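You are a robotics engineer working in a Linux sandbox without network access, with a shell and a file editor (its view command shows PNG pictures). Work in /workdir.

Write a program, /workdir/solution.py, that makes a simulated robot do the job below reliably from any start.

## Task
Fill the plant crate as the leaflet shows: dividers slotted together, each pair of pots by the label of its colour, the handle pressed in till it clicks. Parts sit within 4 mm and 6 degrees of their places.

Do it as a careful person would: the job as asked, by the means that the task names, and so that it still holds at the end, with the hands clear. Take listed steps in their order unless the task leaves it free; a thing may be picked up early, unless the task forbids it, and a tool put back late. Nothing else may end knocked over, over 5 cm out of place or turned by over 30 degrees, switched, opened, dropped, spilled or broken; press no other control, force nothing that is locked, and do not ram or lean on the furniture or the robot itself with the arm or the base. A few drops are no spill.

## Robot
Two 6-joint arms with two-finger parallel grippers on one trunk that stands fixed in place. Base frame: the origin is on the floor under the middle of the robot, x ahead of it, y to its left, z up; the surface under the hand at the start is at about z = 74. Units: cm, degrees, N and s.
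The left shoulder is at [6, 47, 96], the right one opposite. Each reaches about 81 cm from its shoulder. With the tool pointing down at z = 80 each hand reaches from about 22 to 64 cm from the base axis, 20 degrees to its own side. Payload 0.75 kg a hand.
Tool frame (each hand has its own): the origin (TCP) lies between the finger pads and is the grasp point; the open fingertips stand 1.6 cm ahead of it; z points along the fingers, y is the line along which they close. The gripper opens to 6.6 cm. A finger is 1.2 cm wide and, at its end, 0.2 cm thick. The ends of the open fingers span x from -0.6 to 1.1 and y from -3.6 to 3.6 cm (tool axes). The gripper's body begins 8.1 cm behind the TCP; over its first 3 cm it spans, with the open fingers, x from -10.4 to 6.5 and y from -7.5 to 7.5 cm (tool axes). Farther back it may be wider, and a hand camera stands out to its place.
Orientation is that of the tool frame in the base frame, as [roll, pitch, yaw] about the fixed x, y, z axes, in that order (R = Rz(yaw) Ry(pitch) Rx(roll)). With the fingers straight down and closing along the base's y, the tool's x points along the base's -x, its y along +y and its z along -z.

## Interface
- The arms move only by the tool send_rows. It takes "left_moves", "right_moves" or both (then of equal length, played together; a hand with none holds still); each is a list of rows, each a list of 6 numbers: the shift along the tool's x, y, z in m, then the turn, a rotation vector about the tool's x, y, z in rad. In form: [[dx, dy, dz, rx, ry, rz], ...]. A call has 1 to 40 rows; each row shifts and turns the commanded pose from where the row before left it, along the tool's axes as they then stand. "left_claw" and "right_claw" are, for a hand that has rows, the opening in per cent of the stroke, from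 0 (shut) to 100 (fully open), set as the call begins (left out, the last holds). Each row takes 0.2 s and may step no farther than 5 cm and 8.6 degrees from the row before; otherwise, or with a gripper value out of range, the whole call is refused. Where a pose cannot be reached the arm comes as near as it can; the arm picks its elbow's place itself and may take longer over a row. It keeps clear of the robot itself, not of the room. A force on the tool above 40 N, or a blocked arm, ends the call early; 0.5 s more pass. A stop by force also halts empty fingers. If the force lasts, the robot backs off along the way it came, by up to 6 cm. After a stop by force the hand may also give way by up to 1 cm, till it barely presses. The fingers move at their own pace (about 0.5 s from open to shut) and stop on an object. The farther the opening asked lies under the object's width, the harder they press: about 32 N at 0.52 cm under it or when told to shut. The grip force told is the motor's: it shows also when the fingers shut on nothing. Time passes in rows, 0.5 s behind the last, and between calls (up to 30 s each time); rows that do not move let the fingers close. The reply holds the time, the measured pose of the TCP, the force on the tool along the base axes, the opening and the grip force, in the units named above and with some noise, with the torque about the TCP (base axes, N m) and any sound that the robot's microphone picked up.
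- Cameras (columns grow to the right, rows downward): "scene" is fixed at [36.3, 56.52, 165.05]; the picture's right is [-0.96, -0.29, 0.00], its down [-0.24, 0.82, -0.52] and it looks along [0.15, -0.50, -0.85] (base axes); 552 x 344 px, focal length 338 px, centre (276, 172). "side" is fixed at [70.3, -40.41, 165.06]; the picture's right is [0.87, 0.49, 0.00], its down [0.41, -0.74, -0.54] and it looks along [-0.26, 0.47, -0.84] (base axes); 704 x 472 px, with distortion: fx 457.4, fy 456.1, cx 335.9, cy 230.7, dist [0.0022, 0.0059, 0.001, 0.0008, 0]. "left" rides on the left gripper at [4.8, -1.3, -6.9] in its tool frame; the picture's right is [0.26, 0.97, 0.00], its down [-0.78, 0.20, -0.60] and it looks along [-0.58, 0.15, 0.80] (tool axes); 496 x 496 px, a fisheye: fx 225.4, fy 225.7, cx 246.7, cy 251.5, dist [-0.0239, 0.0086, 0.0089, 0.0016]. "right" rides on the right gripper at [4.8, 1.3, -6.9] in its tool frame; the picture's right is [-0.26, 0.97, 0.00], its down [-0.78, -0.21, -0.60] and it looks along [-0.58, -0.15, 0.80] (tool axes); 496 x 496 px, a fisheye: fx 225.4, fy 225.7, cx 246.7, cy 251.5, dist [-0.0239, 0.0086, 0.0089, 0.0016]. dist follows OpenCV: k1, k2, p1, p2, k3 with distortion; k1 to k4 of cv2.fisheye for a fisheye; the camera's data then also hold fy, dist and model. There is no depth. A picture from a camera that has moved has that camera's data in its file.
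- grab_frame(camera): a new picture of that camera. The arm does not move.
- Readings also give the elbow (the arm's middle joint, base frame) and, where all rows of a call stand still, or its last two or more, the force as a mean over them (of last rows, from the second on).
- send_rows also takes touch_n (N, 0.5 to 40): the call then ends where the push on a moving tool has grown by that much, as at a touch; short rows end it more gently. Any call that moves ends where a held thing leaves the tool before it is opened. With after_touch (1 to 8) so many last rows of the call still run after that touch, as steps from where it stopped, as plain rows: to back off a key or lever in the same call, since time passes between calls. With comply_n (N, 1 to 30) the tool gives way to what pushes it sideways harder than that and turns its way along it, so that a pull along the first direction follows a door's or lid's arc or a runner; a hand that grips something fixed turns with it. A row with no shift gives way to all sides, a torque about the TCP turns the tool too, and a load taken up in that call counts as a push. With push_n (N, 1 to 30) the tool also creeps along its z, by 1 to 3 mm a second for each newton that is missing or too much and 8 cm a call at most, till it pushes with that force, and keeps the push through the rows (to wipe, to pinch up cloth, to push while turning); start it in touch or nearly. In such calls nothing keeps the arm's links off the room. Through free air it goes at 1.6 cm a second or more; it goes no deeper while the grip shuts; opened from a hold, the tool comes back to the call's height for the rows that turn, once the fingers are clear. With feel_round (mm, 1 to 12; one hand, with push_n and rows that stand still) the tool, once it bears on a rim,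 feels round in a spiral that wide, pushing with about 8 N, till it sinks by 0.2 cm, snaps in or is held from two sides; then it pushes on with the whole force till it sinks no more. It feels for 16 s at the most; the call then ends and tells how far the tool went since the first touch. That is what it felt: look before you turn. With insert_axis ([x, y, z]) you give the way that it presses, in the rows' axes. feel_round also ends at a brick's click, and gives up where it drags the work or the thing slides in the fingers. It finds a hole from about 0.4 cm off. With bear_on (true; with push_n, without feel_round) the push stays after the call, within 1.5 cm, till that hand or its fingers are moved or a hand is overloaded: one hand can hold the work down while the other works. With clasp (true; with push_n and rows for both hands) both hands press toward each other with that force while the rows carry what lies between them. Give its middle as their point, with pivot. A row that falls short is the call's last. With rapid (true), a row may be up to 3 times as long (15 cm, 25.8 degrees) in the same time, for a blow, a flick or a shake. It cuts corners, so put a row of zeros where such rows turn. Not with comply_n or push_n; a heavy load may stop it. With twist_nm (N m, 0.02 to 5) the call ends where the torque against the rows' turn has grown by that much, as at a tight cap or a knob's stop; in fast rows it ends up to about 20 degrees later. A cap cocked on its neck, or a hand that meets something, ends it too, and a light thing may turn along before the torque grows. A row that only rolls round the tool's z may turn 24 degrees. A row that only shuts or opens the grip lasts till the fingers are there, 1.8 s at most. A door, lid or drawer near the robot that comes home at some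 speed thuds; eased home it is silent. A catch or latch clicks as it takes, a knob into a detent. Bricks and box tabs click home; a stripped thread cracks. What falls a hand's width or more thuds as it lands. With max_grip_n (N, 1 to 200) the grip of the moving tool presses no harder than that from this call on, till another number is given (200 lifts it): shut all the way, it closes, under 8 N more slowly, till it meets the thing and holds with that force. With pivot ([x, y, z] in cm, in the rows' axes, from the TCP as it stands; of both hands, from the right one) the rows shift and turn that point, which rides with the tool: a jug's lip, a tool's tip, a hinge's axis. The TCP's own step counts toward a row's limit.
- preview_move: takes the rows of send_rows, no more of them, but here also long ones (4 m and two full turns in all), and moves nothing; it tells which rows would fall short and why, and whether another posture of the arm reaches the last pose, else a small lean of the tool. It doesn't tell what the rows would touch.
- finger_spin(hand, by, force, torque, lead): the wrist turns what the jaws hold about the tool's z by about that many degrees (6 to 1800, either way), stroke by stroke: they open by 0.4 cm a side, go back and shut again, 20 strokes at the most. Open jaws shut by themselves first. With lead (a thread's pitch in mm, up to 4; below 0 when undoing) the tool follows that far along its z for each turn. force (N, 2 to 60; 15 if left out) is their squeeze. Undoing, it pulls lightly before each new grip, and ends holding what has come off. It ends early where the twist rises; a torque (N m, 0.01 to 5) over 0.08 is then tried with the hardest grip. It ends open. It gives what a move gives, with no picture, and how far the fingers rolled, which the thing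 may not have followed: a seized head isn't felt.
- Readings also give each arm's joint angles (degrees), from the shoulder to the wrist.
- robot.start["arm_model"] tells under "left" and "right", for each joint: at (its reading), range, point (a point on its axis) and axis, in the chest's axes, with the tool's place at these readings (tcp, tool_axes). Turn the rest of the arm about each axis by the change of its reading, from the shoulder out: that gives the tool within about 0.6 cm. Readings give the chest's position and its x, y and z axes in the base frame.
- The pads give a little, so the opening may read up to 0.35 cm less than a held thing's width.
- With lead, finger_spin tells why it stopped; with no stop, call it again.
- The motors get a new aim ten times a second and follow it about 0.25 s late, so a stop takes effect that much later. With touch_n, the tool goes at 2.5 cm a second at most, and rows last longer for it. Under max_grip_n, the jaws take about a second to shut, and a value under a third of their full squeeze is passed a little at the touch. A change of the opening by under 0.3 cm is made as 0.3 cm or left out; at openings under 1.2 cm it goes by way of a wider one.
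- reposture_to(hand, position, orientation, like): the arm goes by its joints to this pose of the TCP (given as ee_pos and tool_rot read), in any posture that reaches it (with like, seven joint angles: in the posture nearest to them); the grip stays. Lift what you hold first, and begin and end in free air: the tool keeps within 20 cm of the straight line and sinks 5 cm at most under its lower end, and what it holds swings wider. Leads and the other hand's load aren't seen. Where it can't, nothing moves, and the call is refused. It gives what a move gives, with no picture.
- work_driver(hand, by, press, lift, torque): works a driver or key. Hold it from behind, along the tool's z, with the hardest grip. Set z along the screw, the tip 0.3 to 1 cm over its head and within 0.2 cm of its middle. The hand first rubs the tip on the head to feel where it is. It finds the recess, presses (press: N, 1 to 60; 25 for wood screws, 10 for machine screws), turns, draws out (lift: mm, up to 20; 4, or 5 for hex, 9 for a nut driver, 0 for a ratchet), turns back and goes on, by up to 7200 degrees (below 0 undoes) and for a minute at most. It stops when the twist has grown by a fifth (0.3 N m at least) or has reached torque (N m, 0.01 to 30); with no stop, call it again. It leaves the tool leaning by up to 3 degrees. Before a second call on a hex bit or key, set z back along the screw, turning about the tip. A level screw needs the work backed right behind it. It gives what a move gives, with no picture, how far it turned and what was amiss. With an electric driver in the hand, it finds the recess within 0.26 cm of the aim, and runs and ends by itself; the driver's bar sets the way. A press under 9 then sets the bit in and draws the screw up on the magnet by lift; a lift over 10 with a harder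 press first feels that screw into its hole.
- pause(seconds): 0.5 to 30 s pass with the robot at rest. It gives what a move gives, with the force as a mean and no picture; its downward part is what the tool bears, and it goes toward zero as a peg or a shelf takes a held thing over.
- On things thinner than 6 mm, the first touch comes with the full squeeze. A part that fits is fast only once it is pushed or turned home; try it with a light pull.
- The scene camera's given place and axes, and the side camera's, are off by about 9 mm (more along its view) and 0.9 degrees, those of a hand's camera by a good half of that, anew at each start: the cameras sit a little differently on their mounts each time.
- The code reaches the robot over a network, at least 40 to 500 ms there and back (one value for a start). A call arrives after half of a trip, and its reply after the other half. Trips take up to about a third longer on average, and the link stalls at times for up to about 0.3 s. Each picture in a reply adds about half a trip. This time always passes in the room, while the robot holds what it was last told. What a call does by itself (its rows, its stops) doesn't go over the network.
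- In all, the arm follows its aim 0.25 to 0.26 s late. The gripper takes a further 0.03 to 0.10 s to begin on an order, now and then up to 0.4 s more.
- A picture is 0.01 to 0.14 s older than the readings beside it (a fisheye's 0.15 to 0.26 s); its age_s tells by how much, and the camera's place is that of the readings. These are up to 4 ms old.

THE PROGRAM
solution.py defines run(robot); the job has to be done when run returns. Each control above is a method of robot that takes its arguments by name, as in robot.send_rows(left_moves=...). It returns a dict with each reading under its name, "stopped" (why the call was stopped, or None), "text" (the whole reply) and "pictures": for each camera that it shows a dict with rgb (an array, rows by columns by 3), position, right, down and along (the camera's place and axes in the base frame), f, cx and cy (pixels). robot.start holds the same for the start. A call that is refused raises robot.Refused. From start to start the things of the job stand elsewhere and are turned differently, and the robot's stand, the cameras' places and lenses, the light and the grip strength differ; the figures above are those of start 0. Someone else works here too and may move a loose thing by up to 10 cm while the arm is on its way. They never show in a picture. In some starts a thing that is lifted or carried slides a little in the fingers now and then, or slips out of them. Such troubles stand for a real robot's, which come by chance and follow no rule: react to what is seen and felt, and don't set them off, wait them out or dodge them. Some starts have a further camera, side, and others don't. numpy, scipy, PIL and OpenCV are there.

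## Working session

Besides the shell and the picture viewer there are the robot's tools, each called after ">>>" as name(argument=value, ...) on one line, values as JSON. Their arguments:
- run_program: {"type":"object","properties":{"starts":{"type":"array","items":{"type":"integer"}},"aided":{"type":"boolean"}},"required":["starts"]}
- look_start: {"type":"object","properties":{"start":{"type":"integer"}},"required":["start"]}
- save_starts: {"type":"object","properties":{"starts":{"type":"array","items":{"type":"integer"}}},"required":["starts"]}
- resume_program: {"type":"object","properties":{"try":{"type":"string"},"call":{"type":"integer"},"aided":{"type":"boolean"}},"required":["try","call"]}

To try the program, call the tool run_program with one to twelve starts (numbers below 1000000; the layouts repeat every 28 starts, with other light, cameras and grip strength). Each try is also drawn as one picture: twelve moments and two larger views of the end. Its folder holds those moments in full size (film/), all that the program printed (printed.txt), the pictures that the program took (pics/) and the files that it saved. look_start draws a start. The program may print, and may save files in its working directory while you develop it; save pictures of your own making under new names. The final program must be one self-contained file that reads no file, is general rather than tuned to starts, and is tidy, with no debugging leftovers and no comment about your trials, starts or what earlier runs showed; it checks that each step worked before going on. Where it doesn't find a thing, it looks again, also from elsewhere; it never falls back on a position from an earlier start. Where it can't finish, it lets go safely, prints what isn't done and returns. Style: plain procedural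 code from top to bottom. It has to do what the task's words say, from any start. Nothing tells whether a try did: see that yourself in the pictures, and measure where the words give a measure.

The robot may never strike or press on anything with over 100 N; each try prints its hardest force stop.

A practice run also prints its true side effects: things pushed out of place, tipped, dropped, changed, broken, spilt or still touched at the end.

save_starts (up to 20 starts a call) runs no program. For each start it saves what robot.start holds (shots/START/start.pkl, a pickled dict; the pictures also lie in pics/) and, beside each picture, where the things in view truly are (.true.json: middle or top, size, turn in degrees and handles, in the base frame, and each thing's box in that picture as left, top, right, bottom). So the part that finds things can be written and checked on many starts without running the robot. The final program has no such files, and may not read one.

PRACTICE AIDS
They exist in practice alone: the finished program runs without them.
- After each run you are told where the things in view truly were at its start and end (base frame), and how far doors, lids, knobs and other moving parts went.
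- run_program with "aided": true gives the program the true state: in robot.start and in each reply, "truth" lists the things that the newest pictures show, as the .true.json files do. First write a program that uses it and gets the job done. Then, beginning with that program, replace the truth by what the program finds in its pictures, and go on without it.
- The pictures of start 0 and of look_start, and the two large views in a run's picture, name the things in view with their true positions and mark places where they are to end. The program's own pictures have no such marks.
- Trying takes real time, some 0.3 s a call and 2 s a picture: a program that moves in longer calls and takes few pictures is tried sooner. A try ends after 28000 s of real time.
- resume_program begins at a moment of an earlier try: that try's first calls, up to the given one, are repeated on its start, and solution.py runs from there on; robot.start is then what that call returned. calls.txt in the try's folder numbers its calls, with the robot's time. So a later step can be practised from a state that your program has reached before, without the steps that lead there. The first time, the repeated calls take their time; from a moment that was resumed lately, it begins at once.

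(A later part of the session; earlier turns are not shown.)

```bash
cd /workdir && cat src/j_task.py dev/harness.py dev/x6.py dev/x8.py dev/x10.py dev/lib.py dev/show.py dev/t_crop.py
```

```text
# ---------------------------------------------------------------- the job

CELLS = [(colour, pose((x, y, FLOOR))) for colour, y in ROWS.items() for x in (3.3, -3.3)]
LABEL_DEPTH = RIM - FLOOR
SOCKET_DEPTH = 2.6


def short_grasp(lean):
    return fingertips_at((0, 2.0, 0.9), facing(-90, lean))


def long_grasp(lean):
    return fingertips_at((0, 5.2, 1.35), facing(-90, lean))


def label_grasp(lean):
    return fingertips_at((0, lean / 50, 6.6 + lean / 60), facing(-90, lean))


def wall_grasp(lean):
    return fingertips_at((-6.96, min(5.0, lean / 3), RIM - 1.6), facing(-90, lean))


def handle_grasp(lean):
    return pose((0, 0, HANDLE_BAR), turn(y=-lean) @ facing(-90, lean / 3)) @ pose((-0.28, 0, -0.4))


def pot_grasp(lean):
    return pose((0, 0, 3.9), facing(0, lean)) @ pose((-0.2, 0, -0.8))


def turned_to(hand, T):
    """An upright pot's pose, turned so that its x points away from the hand's shoulder."""
    away = T[:2, 3] - hand.points[SHOULDER, :2]
    return pose(T[:3, 3], turn(z=np.degrees(np.arctan2(away[1], away[0])) - heading(T)) @ T[:3, :3])


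def short_seat(y):
    return pose((0, y, FLOOR), turn(z=90))


def label_seat(colour):
    return pose((6.97, ROWS[colour], RIM - LABEL_DEPTH))


def from_crate(crate, points):
    """How far these points are from the crate's walls and sockets, seen from above."""
    local = np.abs(carry(inverse(crate), points))[..., :2]
    return np.min([np.linalg.norm(np.maximum(local - half, 0), axis=-1) for half in ((7.5, 10.8), (1.4, 13))], axis=0)


def from_way(job, goal, points):
    """How far these points are from the area that the crate sweeps on its way to the goal."""
    step = step_between(job.poses["crate"], goal)
    return np.min([from_crate(nudge(job.poses["crate"], step * part), points) for part in np.linspace(0, 1, 12)], axis=0)


def work_place(job):
    """Pose of the crate on the board at which the arms reach all that goes into it without much lean."""
    left, right = job.hands
    board, best = job.poses["board"], (np.inf, None)
    rack = carry(board, [(x, RACK_Y - 10.5, 0) for x in (-12, -11, -10, 5)])
    for x in np.arange(-9.5, 2, 0.5):
        for y in np.arange(-10, 7, 0.5):
            for yaw in (0, 4, 8, 12):
                crate = board @ pose((x, y, 0), turn(z=yaw))
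                leans = (least_lean(left, short_grasp, [crate @ short_seat(-3.3)]) / 26,
                         least_lean(left, label_grasp, [crate @ label_seat("yellow")]) / 34,
                         least_lean(right, pot_grasp, [turned_to(right, crate @ CELLS[0][1])]) / 30)
                way = np.linalg.norm(crate[:2, 3] - job.poses["crate"][:2, 3])
                cost = max(*leans, 0.6) + 0.005 * way + 0.002 * yaw + 0.03 * max(0, -8 - x + yaw / 6)
                if cost < best[0] and from_crate(crate, rack).min() > 1.0:
                    best = (cost, crate)
    return best[1]


def pick_pot(job, hand, name, places):
    """Takes an upright pot by its rim, with a lean that also reaches these places."""
    job.poses[name] = turned_to(hand, job.poses[name])
    grasp = grasp_for(hand, pot_grasp, [job.poses[name]] + places, 10)
    return take(job, hand, name, grasp, lambda job, name: standing(job, name, 0.6, 0.1), STROKE, 4.4, SOFT_GRIP, 8.5)


def park_pot(job, name, goal):
    """Sets a pot down on the nearest free spot out of the crate's way."""
    hand = job.hands[1]
    spots = carry(job.poses["board"], level_grid(12, 38)[::2, ::2].reshape(-1, 3))
    free = (from_way(job, goal, spots) > 6) & (np.linalg.norm(spots - hand.points[SHOULDER], axis=1) < 66)
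    for other in job.pots:
        if other != name:
            free &= np.linalg.norm(spots - job.poses[other][:3, 3], axis=1) > 9
    spot = min(spots[free], key=lambda spot: np.linalg.norm(spot - job.poses[name][:3, 3]))
    place = turned_to(hand, pose(spot, job.poses["board"][:3, :3]))
    if not pick_pot(job, hand, name, [place]):
        raise Trouble("pot not picked")
    travel(job, hand, [raised(place, 1.5) @ inverse(hand.grip)], 7.0)
    look(job, [hand])
    stroke(hand, [raised(place, -0.3) @ inverse(hand.grip)], 0.5, True)
    let_go(job, hand, STROKE)
    job.poses[name] = place
    look(job, [hand], [standing(job, name, 0.4, 0.1)])


def shift_crate(job, goal):
    """Draws the crate to the goal by its near wall."""
    left, right = job.hands
    for name in job.pots:
        if from_way(job, goal, job.poses[name][:3, 3]) < 4:
            park_pot(job, name, goal)
    travel(job, right, [watch_pose(job, goal)])
    grasp = grasp_for(left, wall_grasp, [job.poses["crate"], goal], 0)
    travel(job, left, [reachable(left, raised(job.poses["crate"] @ grasp, 4.5), REACH + 0.5)], gap=3.6)
    look(job, [left])
    move(left, [job.poses["crate"] @ grasp], 0.35, 1.0)
    set_gap(left, 0, max_grip_n=HARD_GRIP)
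    trace("   gap", left.gap)
    grip = inverse(true_pose(left)) @ job.poses["crate"]
    stroke(left, [raised(true_pose(left), 0.3), raised(goal, 0.3) @ inverse(grip), goal @ inverse(grip)], [0.3, 1.2, 0.3])
    now = inverse(job.poses["board"]) @ true_pose(left) @ grip
    job.poses["crate"] = job.poses["board"] @ pose((*now[:2, 3], 0), turn(z=heading(now)))
    let_go(job, left, 3.6)
    look(job, [left, right])
    trace("crate at", step_between(goal, job.poses["crate"]) * DEG)


def watch_pose(job, crate):
    """Where the right hand is out of the way and has the crate in view."""
    return reachable(job.hands[1], crate @ pose((-9, -19, 14), facing(50, 25)))


def pick_racked(job, hand, name, grasp, width, gap):
    travel(job, hand, [reachable(hand, raised(job.poses[name] @ grasp, 4.5), REACH + 0.5)], gap=gap)
    met = look(job, [hand], [racked(job, name)])
    return met[name] > 0.4 and close_on(job, hand, name, lambda: racked(job, name), grasp, width, HARD_GRIP)


def enter(job, name, seat, depth, grasp_at, lean, feet, play, width, gap):
    """Takes a part from the rack and brings its feet into their openings, which lie so far over their seat."""
    left, right = job.hands
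    mouth = raised(seat, depth)
    grasp = grasp_for(left, grasp_at, [raised(job.poses[name], 3), job.poses["crate"] @ raised(mouth, 0.6)], lean)
    if not pick_racked(job, left, name, grasp, width, gap):
        raise Trouble(name + " not picked")
    stroke(left, [raised(true_pose(left), 3)], 0.7)
    travel(job, left, [job.poses["crate"] @ raised(mouth, 1.0) @ inverse(left.grip)])
    loosen(left)
    checkpoint(job)
    for attempt in range(6):
        if set_on(job, left, mouth, feet, play, [left, right]) < -0.15:
            checkpoint(job)
            return
        sink(left, -0.9)
    raise Trouble(name + " not entered")


def fit_divider(job, name, seat, grasp_at, half):
    left, right = job.hands
    feet = np.array([(0, half, 0), (0, -half, 0)])
    enter(job, name, seat, RIM - FLOOR, grasp_at, 10, feet, (0.03, 0.05), 0.35, 2.4)
    stroke(left, [job.poses["crate"] @ raised(seat, 0.5) @ inverse(left.grip)], 0.5, True)
    set_on(job, left, seat, feet, (0.08, 0.03), [left])
    let_go(job, left, 2.0, 4)
    job.seats[name] = seat
    look(job, [left, right], [seated(job, name, 0.1, 0.7)])
    trace(name, "seated", step_between(seat, job.seats[name]) * MM)


def fit_label(job, name, colour):
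    left, right = job.hands
    seat, feet = label_seat(colour), np.array([(0, 0.5, 0), (0, -0.5, 0)])
    enter(job, name, seat, LABEL_DEPTH, label_grasp, 16, feet, (0.025, 0.025), 0.25, 2.4)
    stroke(left, [job.poses["crate"] @ raised(seat, -1.0) @ inverse(left.grip)], 0.5, True)
    trace("   down", feet_of(job, left, job.poses["crate"] @ seat, feet).ravel() * 10)
    let_go(job, left, 2.0, 4)
    job.seats[name] = seat
    look(job, [left, right], [seated(job, name, (0.05, 0.05, 0.5), 1.5)])
    trace(name, "seated", step_between(seat, job.seats[name]) * MM)


def fit_handle(job):
    left, right = job.hands
    name, seat, feet = "handle", pose((0, 0, 3.85 - SOCKET_DEPTH)), np.array([(0, 11.9, 0), (0, -11.9, 0)])
    enter(job, name, seat, SOCKET_DEPTH, handle_grasp, 0, feet, (0.04, 0.04), 1.75, 4.5)
    for extra in (0.5, 2, 4, 6):
        reply = stroke(left, [job.poses["crate"] @ raised(seat, -extra) @ inverse(left.grip)], 0.5, True)
        trace("   down", feet_of(job, left, job.poses["crate"] @ seat, feet).ravel() * 10, reply["left_contact_force"])


def plant_pot(job, name, cell):
    hand = job.hands[1]
    seat = inverse(job.poses["crate"]) @ turned_to(hand, job.poses["crate"] @ cell)
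    if not pick_pot(job, hand, name, [job.poses["crate"] @ raised(seat, 3)]):
        raise Trouble("pot not picked")
    travel(job, hand, [job.poses["crate"] @ raised(seat, 3.8) @ inverse(hand.grip)], 7.5)
    look(job, [hand])
    stroke(hand, [job.poses["crate"] @ raised(seat, 0.6) @ inverse(hand.grip)], 0.8)
    set_on(job, hand, seat, np.zeros((1, 3)), (0.08, 0.08), [hand])
    let_go(job, hand, 5.8, 4)
    job.seats[name] = seat
    look(job, [hand], [seated(job, name, (0.3, 0.3, 0.05), 0.3)])
    trace(name, "seated", step_between(seat, job.seats[name]) * MM)


def plant_pots(job):
    left, right = job.hands
    travel(job, left, [lookout(job, left, 24, -45)], gap=STROKE)
    for colour, cell in CELLS:
        loose = [name for name in job.pots if name not in job.seats]
        name = max(loose, key=lambda name: job.pots[name][list(ROWS).index(colour)] / job.pots[name].sum())
        plant_pot(job, name, cell)
        checkpoint(job)


def label_colours(job):
    """Which label has which colour."""
    head = np.array([(0, y, z) for y in np.linspace(-1.6, 1.6, 7) for z in (6.8, 7.4, 8.0)])
    names = [name for name in job.things if name.startswith("label")]
    votes = np.array([tint_of(job, job.views, carry(job.poses[name], head),
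                              ({key: thing for key, thing in job.things.items() if key != name}, job.poses))
                      for name in names])
    trace("label votes", votes.round().tolist())
    return {list(ROWS)[colour]: names[k] for k, colour in zip(*linear_sum_assignment(votes, maximize=True))}



# ---- development harness
import pickle,time,os
np.set_printoptions(suppress=True,linewidth=220,precision=2)
DEG=np.array([1,1,1,57.3,57.3,57.3]); MM=np.array([10,10,10,57.3,57.3,57.3])
_print=print
def print(*a,**k):
    with open('log.txt','a') as f: _print(*a,**k,file=f)
class Counted:
    def __init__(s,robot,n=0): s.robot,s.n,s.start,s.Refused,s.last=robot,n,robot.start,robot.Refused,robot.start
    def __getattr__(s,k):
        f=getattr(s.robot,k)
        def g(**a):
            r=f(**a); s.n+=1; s.last=r
            if r.get('truth'): s.truth=r['truth']
            if r.get('stopped'): print('  STOP',s.n,r['stopped'])
            for key in r:
                if not key.startswith(('left_','right_','chest')) and 'allow a turn' not in key and key not in ('time','text','stopped','pictures','truth','taken'): print('  KEY',s.n,key,str(r[key])[:150])
            return r
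        return g
def draw(pic,cam,things,poses,names=None,s=2):
    im=cv2.resize(pic['rgb'][:,:,::-1],None,fx=s,fy=s,interpolation=cv2.INTER_CUBIC)
    for n in names or things:
        if not len(things[n]['edges']): continue
        l=scan(pic,cam,n,things,poses,2)
        if l is None: continue
        o,t=nearest_edges(l['strength'])
        for (u,v),oo,tt in zip(l['uv'],o,t):
            cv2.circle(im,(int((u+.5)*s*16-8),int((v+.5)*s*16-8)),int(7*s),(0,255,0) if abs(oo)<.9 and tt>.3 else (0,0,255),-1,cv2.LINE_AA,4)
    return im
def frozen(job):
    hands=[SimpleNamespace(**{k:v for k,v in vars(h).items() if k!='robot'}) for h in job.hands]
    d={k:v for k,v in vars(job).items() if k not in('robot','hands','views')}
    d['views']=[({k:v for k,v in p.items() if k!='smooth'},c,n) for p,c,n in job.views]
    return dict(d,hands=hands,n=job.robot.n)
VERB=1
def trace_look(job,tally):
    if VERB: print(f'  look {job.robot.n}',' '.join(f'{c[0]}:{n.split()[0][:5]} {a}/{b}' for (c,n),(a,b) in tally.items()))
    pickle.dump(frozen(job),open(f'look_{job.robot.n:03d}.pkl','wb'))
def checkpoint(job):
    pickle.dump(frozen(job),open(f'look_{job.robot.n:03d}.pkl','wb')); print('checkpoint',job.robot.n)
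def thaw(robot,path):
    d=pickle.load(open(path,'rb')); robot=Counted(robot,d.pop('n')); job=SimpleNamespace(**d,robot=robot)
    for h in job.hands: h.robot=robot
    return job
def true_of(job,word): return [(t['centre'],t['yaw'],t['tilt']) for t in getattr(job.robot,'truth',[]) if word in t['name']]
def new_job(robot):
    robot=Counted(robot)
    return SimpleNamespace(robot=robot,hands=[make_hand(robot,n) for n in('left','right')],things={},poses={},seats={},pots={},views=[])
def stage(job,k):
    L,R=job.hands
    if k==0:
        survey(job); look(job,[L,R],[racked(job,n) for n in rack_parts()]); job.labels=label_colours(job); gather_pots(job)
    if k==1: shift_crate(job,work_place(job))
    if k==2: fit_divider(job,'first short divider',short_seat(-3.3),short_grasp,6.7)
    if k==3: fit_divider(job,'second short divider',short_seat(3.3),short_grasp,6.7)
    if k==4: fit_divider(job,'long divider',pose((0,0,FLOOR)),long_grasp,10)
    if k==5: plant_pots(job)
    if k==6: travel(job,R,[watch_pose(job,job.poses['crate'])],gap=STROKE)
    if k in(6,7,8): c=['yellow','green','purple'][k-6]; fit_label(job,job.labels[c],c)
    if k==9: fit_handle(job)
    print('STAGE',k,'done at',job.robot.last.get('time'),end=' '); checkpoint(job)
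def run(robot):
    lab=abs(robot.start['time']-0)>200
    job=thaw(robot,'/workdir/runs/019_start21/look_253.pkl' if lab else '/workdir/runs/019_start0/look_060.pkl'); L,R=job.hands
    if lab: mouth,corner,alpha,start=pose((6.97,-6.6,RIM)),np.array([-0.145,0.5,0]),10,np.array([0.25,-0.25])
    else: mouth,corner,alpha,start=raised(short_seat(-3.3),RIM-FLOOR),np.array([0.2,6.7,0]),1.0,np.array([0.3,-0.09])*(-1,1)
    side=np.sign(corner[0]); feet=np.array([corner,corner*(1,-1,1)])
    global VERB; VERB=0
    def off(): return (feet_of(job,L,job.poses['crate']@mouth,feet)*10).ravel().round(1)
    def at(x,y,z,R): return job.poses['crate']@mouth@pose(corner+(x,y,z),R)@pose(-corner)@inverse(L.grip)
    for k,(beta,pre,push) in enumerate([(15,0.4,0.5),(15,0.4,0.5),(15,0.7,0.7),(15,0.7,0.7),(15,0.4,0.3),(8,0.4,0.5),(8,0.7,0.7),(0,0.5,0.5)]):
        Rt=turn(y=side*beta)@turn(x=-alpha)
        stroke(L,[at(*start,1.2,Rt)],1.0); look(job,[L]); c0=job.poses['crate']; t=job.robot.last.get('time'); n=job.robot.n
        move(L,[at(*start,0.4,Rt)],0.25,0.7); print(k,(beta,pre,push),'hover',off(),job.robot.n-n)
        stroke(L,[at(*start,-pre,Rt)],0.3,True); print('   touch',off())
        stroke(L,[at(side*push,start[1],-pre-0.2,Rt)],0.15,True); print('   across',off())
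        stroke(L,[at(side*push*0.7,push,-pre-0.5,Rt)],0.15,True); print('   along',off())
        look(job,[L]); print('   seen',off(),'crate',(step_between(c0,job.poses['crate'])*MM)[[0,1,5]],'grip',L.grip[:3,3]*10)
        if off()[2]<-1:
            stroke(L,[at(side*push*0.3,push*0.3,-pre-0.9,np.eye(3))],0.4,True); print('   upright',off())
            look(job,[L]); print('   seen',off(),'crate',(step_between(c0,job.poses['crate'])*MM)[[0,1,5]],'grip',L.grip[:3,3]*10)
        L.aim=L.read
        stroke(L,[raised(true_pose(L),1.2-off()[2]/10)],0.7,True); loosen(L)
def run(robot):
    job=new_job(robot); L,R=job.hands
    stage(job,0); stage(job,1)
    name='handle'; mouth=pose((0,0,3.85))
    grasp=grasp_for(L,handle_grasp,[raised(job.poses[name],4.2),job.poses['crate']@mouth],15)
    print('lean',least_lean(L,handle_grasp,[raised(job.poses[name],4.2)]),least_lean(L,handle_grasp,[job.poses['crate']@mouth]))
    print(take(job,L,name,grasp,racked,4.5,1.7,HARD_GRIP))
    stroke(L,[raised(true_pose(L),4.2)],0.7); print(job.robot.last['left_contact_force'])
    look(job,[L])
    travel(job,L,[job.poses['crate']@raised(mouth,2.5)@inverse(L.grip)])
    look(job,[L,R],slip=2)
    C=job.poses['crate']
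    for p,yaw,lean in (((-12,-12,14),15,35),((-4,-24,10),70,40),((-9,-19,14),50,25)):
        stroke(R,[reachable(R,C@pose(p,facing(yaw,lean)))]); look(job,[L,R])
    checkpoint(job)
import glob,pickle,json,os,time
for _f in sorted(glob.glob('/workdir/src/[a-y]_*.py')): exec(compile(open(_f).read(),_f,'exec'))
np.set_printoptions(precision=2,suppress=True,linewidth=200)
def load(f):
    c=json.load(open(f[:-4]+'.json')); c['rgb']=cv2.imread(f)[:,:,::-1].copy(); return c
def cam_pose(c): return pose(c['position'],Rotation.from_matrix(np.array([c['right'],c['down'],c['along']]).T).as_matrix())
def truth(s):
    th={}
    for f in glob.glob(f'/workdir/shots/{s}/pics/*.true.json'):
        for t in json.load(open(f))['things']: th[(t['name'],tuple(t['centre']))]=t
    return list(th.values())
def start(s): return pickle.load(open(f'/workdir/shots/{s}/start.pkl','rb'))
def draw(pic,cam,things,poses,names=None,s=3):
    im=cv2.resize(pic['rgb'][:,:,::-1],None,fx=s,fy=s,interpolation=cv2.INTER_CUBIC)
    for n in names or things:
        if not len(things[n]['edges']): continue
        l=scan(pic,cam,n,things,poses,2)
        if l is None: continue
        o,t=nearest_edges(l['strength'])
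        for (u,v),oo,tt in zip(l['uv'],o,t):
            cv2.circle(im,(int((u+.5)*s*16-8),int((v+.5)*s*16-8)),int(7*s),(0,255,0) if abs(oo)<.9 and tt>.3 else (0,0,255),-1,cv2.LINE_AA,4)
    return im
exec(compile(open('/workdir/dev/harness.py').read(),'harness','exec'))
print=_print
def rundir(n): return sorted(glob.glob(f'/workdir/runs/{n}*'))[-1] if '_' not in n else sorted(glob.glob(f'/workdir/runs/{n.split("_")[0]}*_start{n.split("_")[1]}'))[-1]
def job_at(run,n): return thaw(SimpleNamespace(start=None,Refused=None),f'{rundir(run)}/look_{int(n):03d}.pkl')
# show.py run n[:cam][:x0,y0,x1,y1] ... [-s scale] [-c cols] [-raw]   (crop in the turned picture)
from lib import *
import sys
a=sys.argv[1:]; s=2; cols=2; raw=False
if '-s' in a: i=a.index('-s'); s=float(a[i+1]); del a[i:i+2]
if '-c' in a: i=a.index('-c'); cols=int(a[i+1]); del a[i:i+2]
if '-raw' in a: a.remove('-raw'); raw=True
ims=[]
for w in a[1:]:
    w=w.split(':'); job=job_at(a[0],w[0])
    for p,c,_ in job.views:
        if len(w)>1 and w[1] and c[0]!=w[1]: continue
        im=(cv2.resize(p['rgb'][:,:,::-1],None,fx=s,fy=s,interpolation=cv2.INTER_CUBIC) if raw else draw(p,c,job.things,job.poses,s=s))[::-1,::-1]
        x0,y0,x1,y1=[int(float(v)*s) for v in (w[2].split(',') if len(w)>2 else (0,100,496,496))]
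        im=im[y0:y1,x0:x1].copy(); cv2.putText(im,f'{w[0]} {c}',(3,14),0,0.5,(0,255,255),1); ims.append(im)
H=max(i.shape[0] for i in ims);W=max(i.shape[1] for i in ims)
ims=[np.pad(i,((0,H-i.shape[0]),(0,W-i.shape[1]),(0,0))) for i in ims]; cols=min(cols,len(ims))
while len(ims)%cols: ims.append(ims[0]*0)
cv2.imwrite('/workdir/dev/m1.png',np.vstack([np.hstack(ims[i:i+cols]) for i in range(0,len(ims),cols)]))
from lib import *
import sys
# t_crop.py run name x,y,z half n[:cam]...
run,name,pt,half=sys.argv[1],sys.argv[2],np.array(eval(sys.argv[3]),float),float(sys.argv[4]); ims=[]
for w in sys.argv[5:]:
    w=w.split(':'); job=job_at(run,w[0])
    nm=name if name!='held' else job.hands[0].holds
    for p,c,_ in job.views:
        if len(w)>1 and c[0]!=w[1]: continue
        P=carry(inverse(job.poses[c])@job.poses[nm],pt); uv=project(p,P); h=half*225/np.linalg.norm(P); s=160/h
        M=np.array([[-s,0,160+s*uv[0]],[0,-s,160+s*uv[1]]]); im=cv2.warpAffine(p['rgb'][:,:,::-1].copy(),M,(320,320),flags=cv2.INTER_CUBIC); im2=im.copy()
        for n in (nm,'crate'):
            l=scan(p,c,n,job.things,job.poses,2)
            if l is not None:
                for q in l['uv']: cv2.circle(im2,tuple(np.rint(M@np.r_[q,1]).astype(int).tolist()),1,(255,255,0),-1)
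        cv2.putText(im,f'{w[0]} {c}',(3,14),0,0.5,(0,255,255),1); ims.append(np.vstack([im,im2]))
cv2.imwrite('m1.png',np.hstack(ims))
```

View /workdir/start0/pics/000_scene.png

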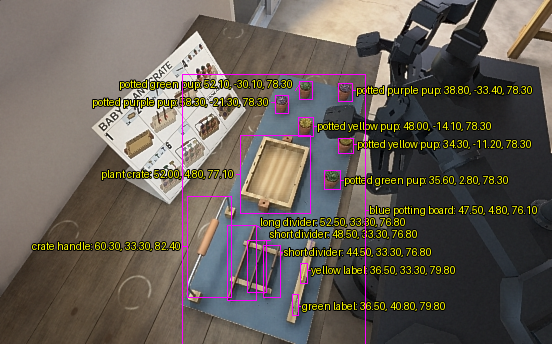

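```bash
cd /workdir/dev && ls ../runs | tail -8 && ls ../runs/025_start3 && cat ../runs/025_start3/log.txt | tail -30 && python3 show.py 025_3 41 39 -s 1.8
```

```text
021_start21
022_start0
023_start21
024_start0
024_start21
024_start3
025_start21
025_start3
calls.txt
film
film.png
look_010.pkl
look_012.pkl
look_015.pkl
look_022.pkl
look_024.pkl
look_027.pkl
look_029.pkl
look_032.pkl
look_035.pkl
look_038.pkl
look_041.pkl
pics
printed.txt
solution.pycat: ../runs/025_start3/log.txt: No such file or directory
Traceback (most recent call last):
  File "/workdir/dev/show.py", line 10, in <module>
    w=w.split(':'); job=job_at(a[0],w[0])
                        ~~~~~~^^^^^^^^^^^
  File "/workdir/dev/lib.py", line 26, in job_at
    def job_at(run,n): return thaw(SimpleNamespace(start=None,Refused=None),f'{rundir(run)}/look_{int(n):03d}.pkl')
                              ~~~~^^^^^^^^^^^^^^^^^^^^^^^^^^^^^^^^^^^^^^^^^^^^^^^^^^^^^^^^^^^^^^^^^^^^^^^^^^^^^^^^^
  File "harness", line 43, in thaw
FileNotFoundError: [Errno 2] No such file or directory: '/workdir/runs/025_start3/look_039.pkl'
```

View /workdir/dev/m1.png

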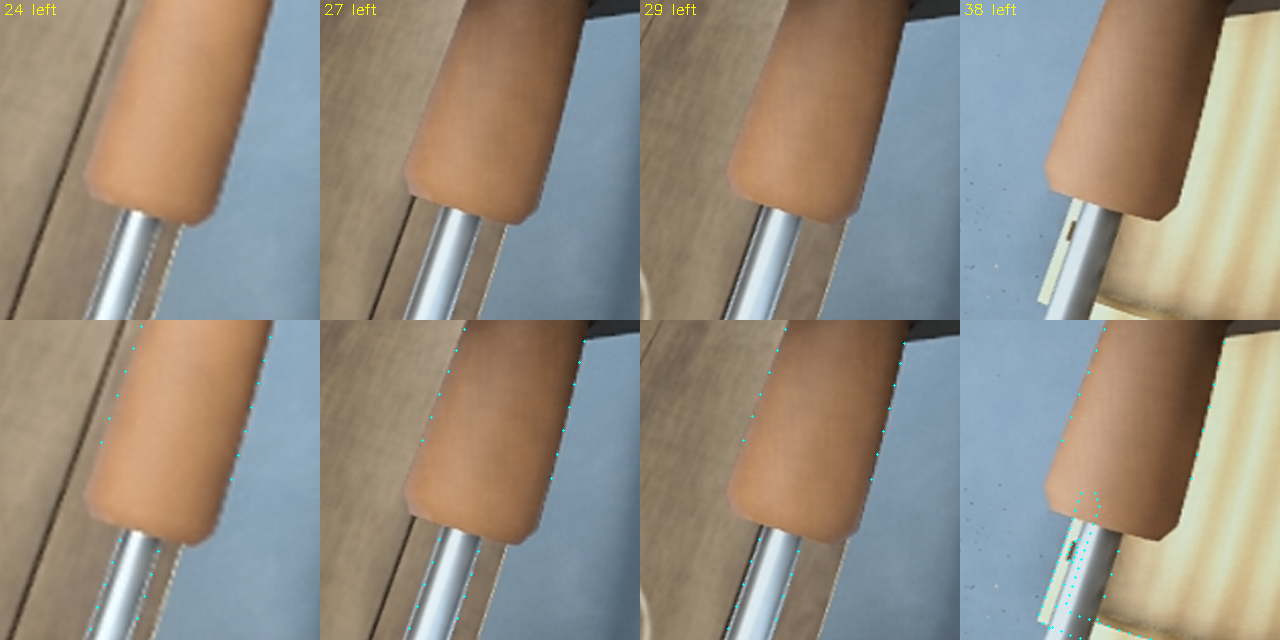

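```bash
cd /workdir/dev && python3 show.py 025_3 35::0,0,496,496 41::0,0,496,496 -s 1.5 -raw
```

```text
(no output)
```

View /workdir/dev/m1.png

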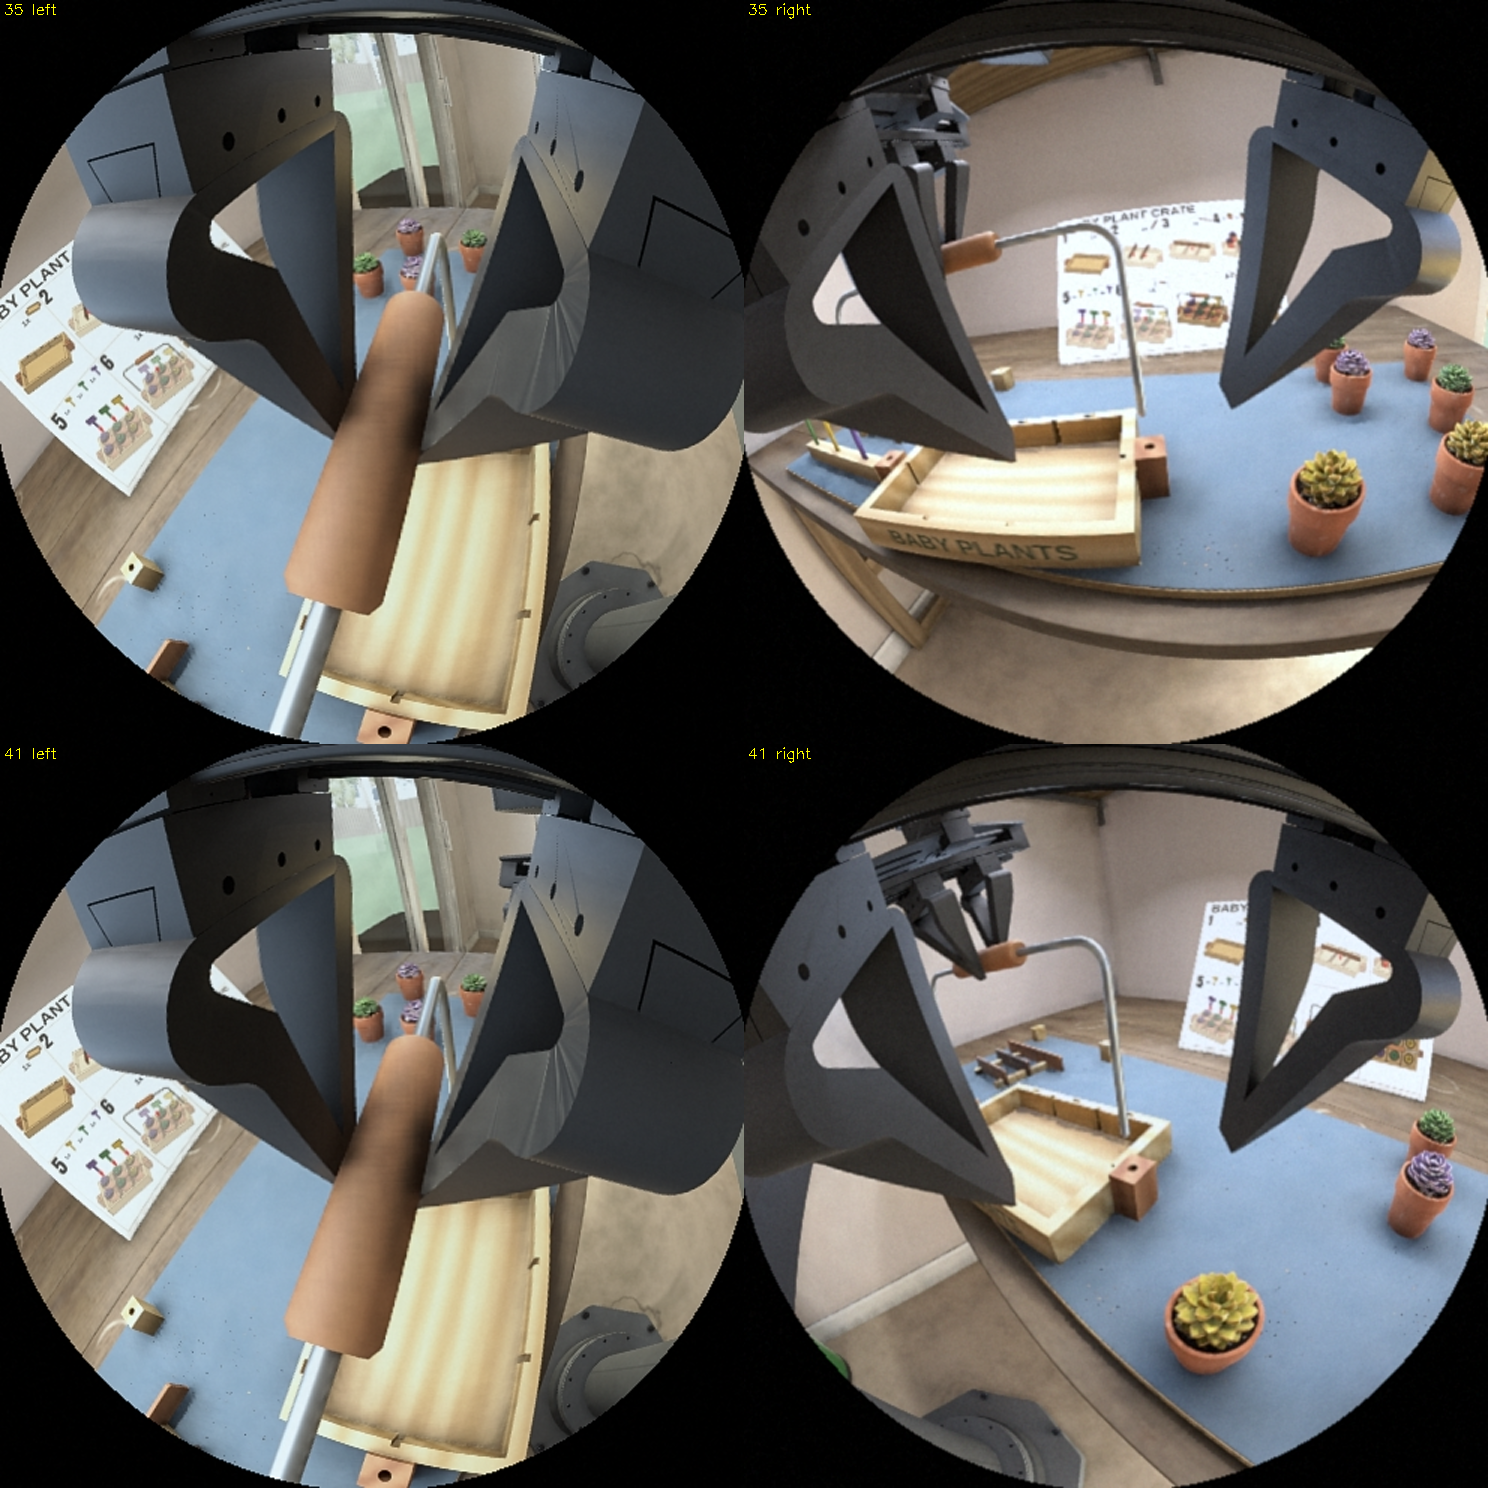

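```bash
cd /workdir/dev && python3 t_crop.py 025_3 handle 0,-11.9,-0.8 2.6 32:r 35:r 38:r 41:r && cp m1.png m2.png && python3 t_crop.py 025_3 crate 0,11.9,3.85 1.6 15:l 22:l 35:l 41:l && python3 -c "
import cv2,numpy as np
a=cv2.imread('m2.png');b=cv2.imread('m1.png');cv2.imwrite('m1.png',np.vstack([a,b]))"; cat cal6.py
```

```text
from lib import *
def hshape(p):
    rb,hb,rw,H,S,rc,z0=[p[k] for k in('rb','hb','rw','H','S','rc','z0')]
    edges=[bar((0,-3.7,H),(0,3.7,H),rb,ANY)]
    for s in(1,-1):
        arc=[(0,s*(S-rc+rc*np.cos(a)),H-rc+rc*np.sin(a)) for a in np.linspace(0,np.pi/2,5)]
        way=[(0,s*S,z0+0.5)]+arc+[(0,s*4.6,H)]
        edges+=[bar(a,b,rw,ANY) for a,b in zip(way,way[1:])]
        edges+=[line((-.05,s*S,z0),(.05,s*S,z0),margin=0),line((0,s*S-.05,z0),(0,s*S+.05,z0),margin=0)]*2
        ang=np.linspace(0,2*np.pi,16,endpoint=False); c=circle(0,0,0,rb-0.08,ANY,16); Rm=turn(x=90)
        c[:,:3]=c[:,:3]@Rm.T+(0,s*hb,H); c[:,3:6]=c[:,3:6]@Rm.T; edges.append(c)
    ring=circle(0,0,0,rb-0.1,ANY,8)[:,:2]
    return shape(edges,[hull([(x,y,H+z) for x,z in ring for y in(-hb+.05,hb-.05)])])
sets=[]
for run,ns in(('025_3',(32,35,38,41)),('025_21',(55,58,61,64)),('025_3',(24,10)),('025_21',(47,10)),('019_3',(422,16))):
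    views=[];poses={};things={}
    for n in ns:
        try: job=job_at(run,n)
        except Exception as e: print(run,n,'none'); continue
        if not poses: poses={k:job.poses[k] for k in('board','crate','handle')}; things={k:job.things[k] for k in('board','crate')}; first=True
        for p,c,_ in job.views:
            if c=='left' and not first and len(ns)>2: continue
            if c=='right' and len(ns)==2: continue
            k=f'{c}{n}'; poses[k]=job.poses[c] if len(ns)==2 else poses['crate']@inverse(job.poses['crate'])@job.poses[c]; views.append((p,k,['board','crate','handle'] if first or len(ns)>2 else ['board','handle']))
            things['g'+k]=job.things[c]; poses['g'+k]=poses[k]
        first=False
    sets.append((views,things,poses))
def score(p,keep=False):
    tot=0;cnt=0
    for views,things,poses in sets:
        things['handle']=hshape(p); P=poses if keep else dict(poses); free=['handle']+[v[1] for v in views]
        ties=[tie('board',k,inverse(P['board'])@P[k],0.3 if k=='handle' else 0.05,2 if k=='handle' else 0.15) for k in free]
        refine(views,things,P,free,ties,(6,4,3,2) if keep else (3,2))
        for l in scan_all(aimed_at(views,['handle']),things,P,3):
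            o,t=nearest_edges(l['strength']); tot+=(t*np.exp(-o**2/0.5)).sum(); cnt+=len(o)
    return tot/cnt
p=dict(rb=.9,hb=4.2,rw=.27,H=12.6,S=11.9,rc=1.8,z0=-.2); st=dict(rb=.03,hb=.12,rw=.015,H=.12,S=.06,rc=.25,z0=.12)
for it in range(3):
    print(score(p,True),p)
    for k in p:
        if k=='H': continue
        vals=p[k]+st[k]*np.arange(-2,3); sc=[score({**p,k:v}) for v in vals]; p[k]=round(float(vals[np.argmax(sc)]),3)
        if it==2: print(k,vals,np.round(sc,3).tolist())
print(score(p,True),p)
for views,things,poses in sets[2:]: print(step_between(poses['board']@pose((13,RACK_Y,0)),poses['handle'])*DEG)
ims=[draw(v[0],v[1],s[1],s[2],['handle'],s=2)[::-1,::-1][200:] for s,i in((sets[0],0),(sets[3],0),(sets[1],3)) for v in [s[0][i]]]
cv2.imwrite('m1.png',np.hstack([i[:,250:750] for i in ims]))
```

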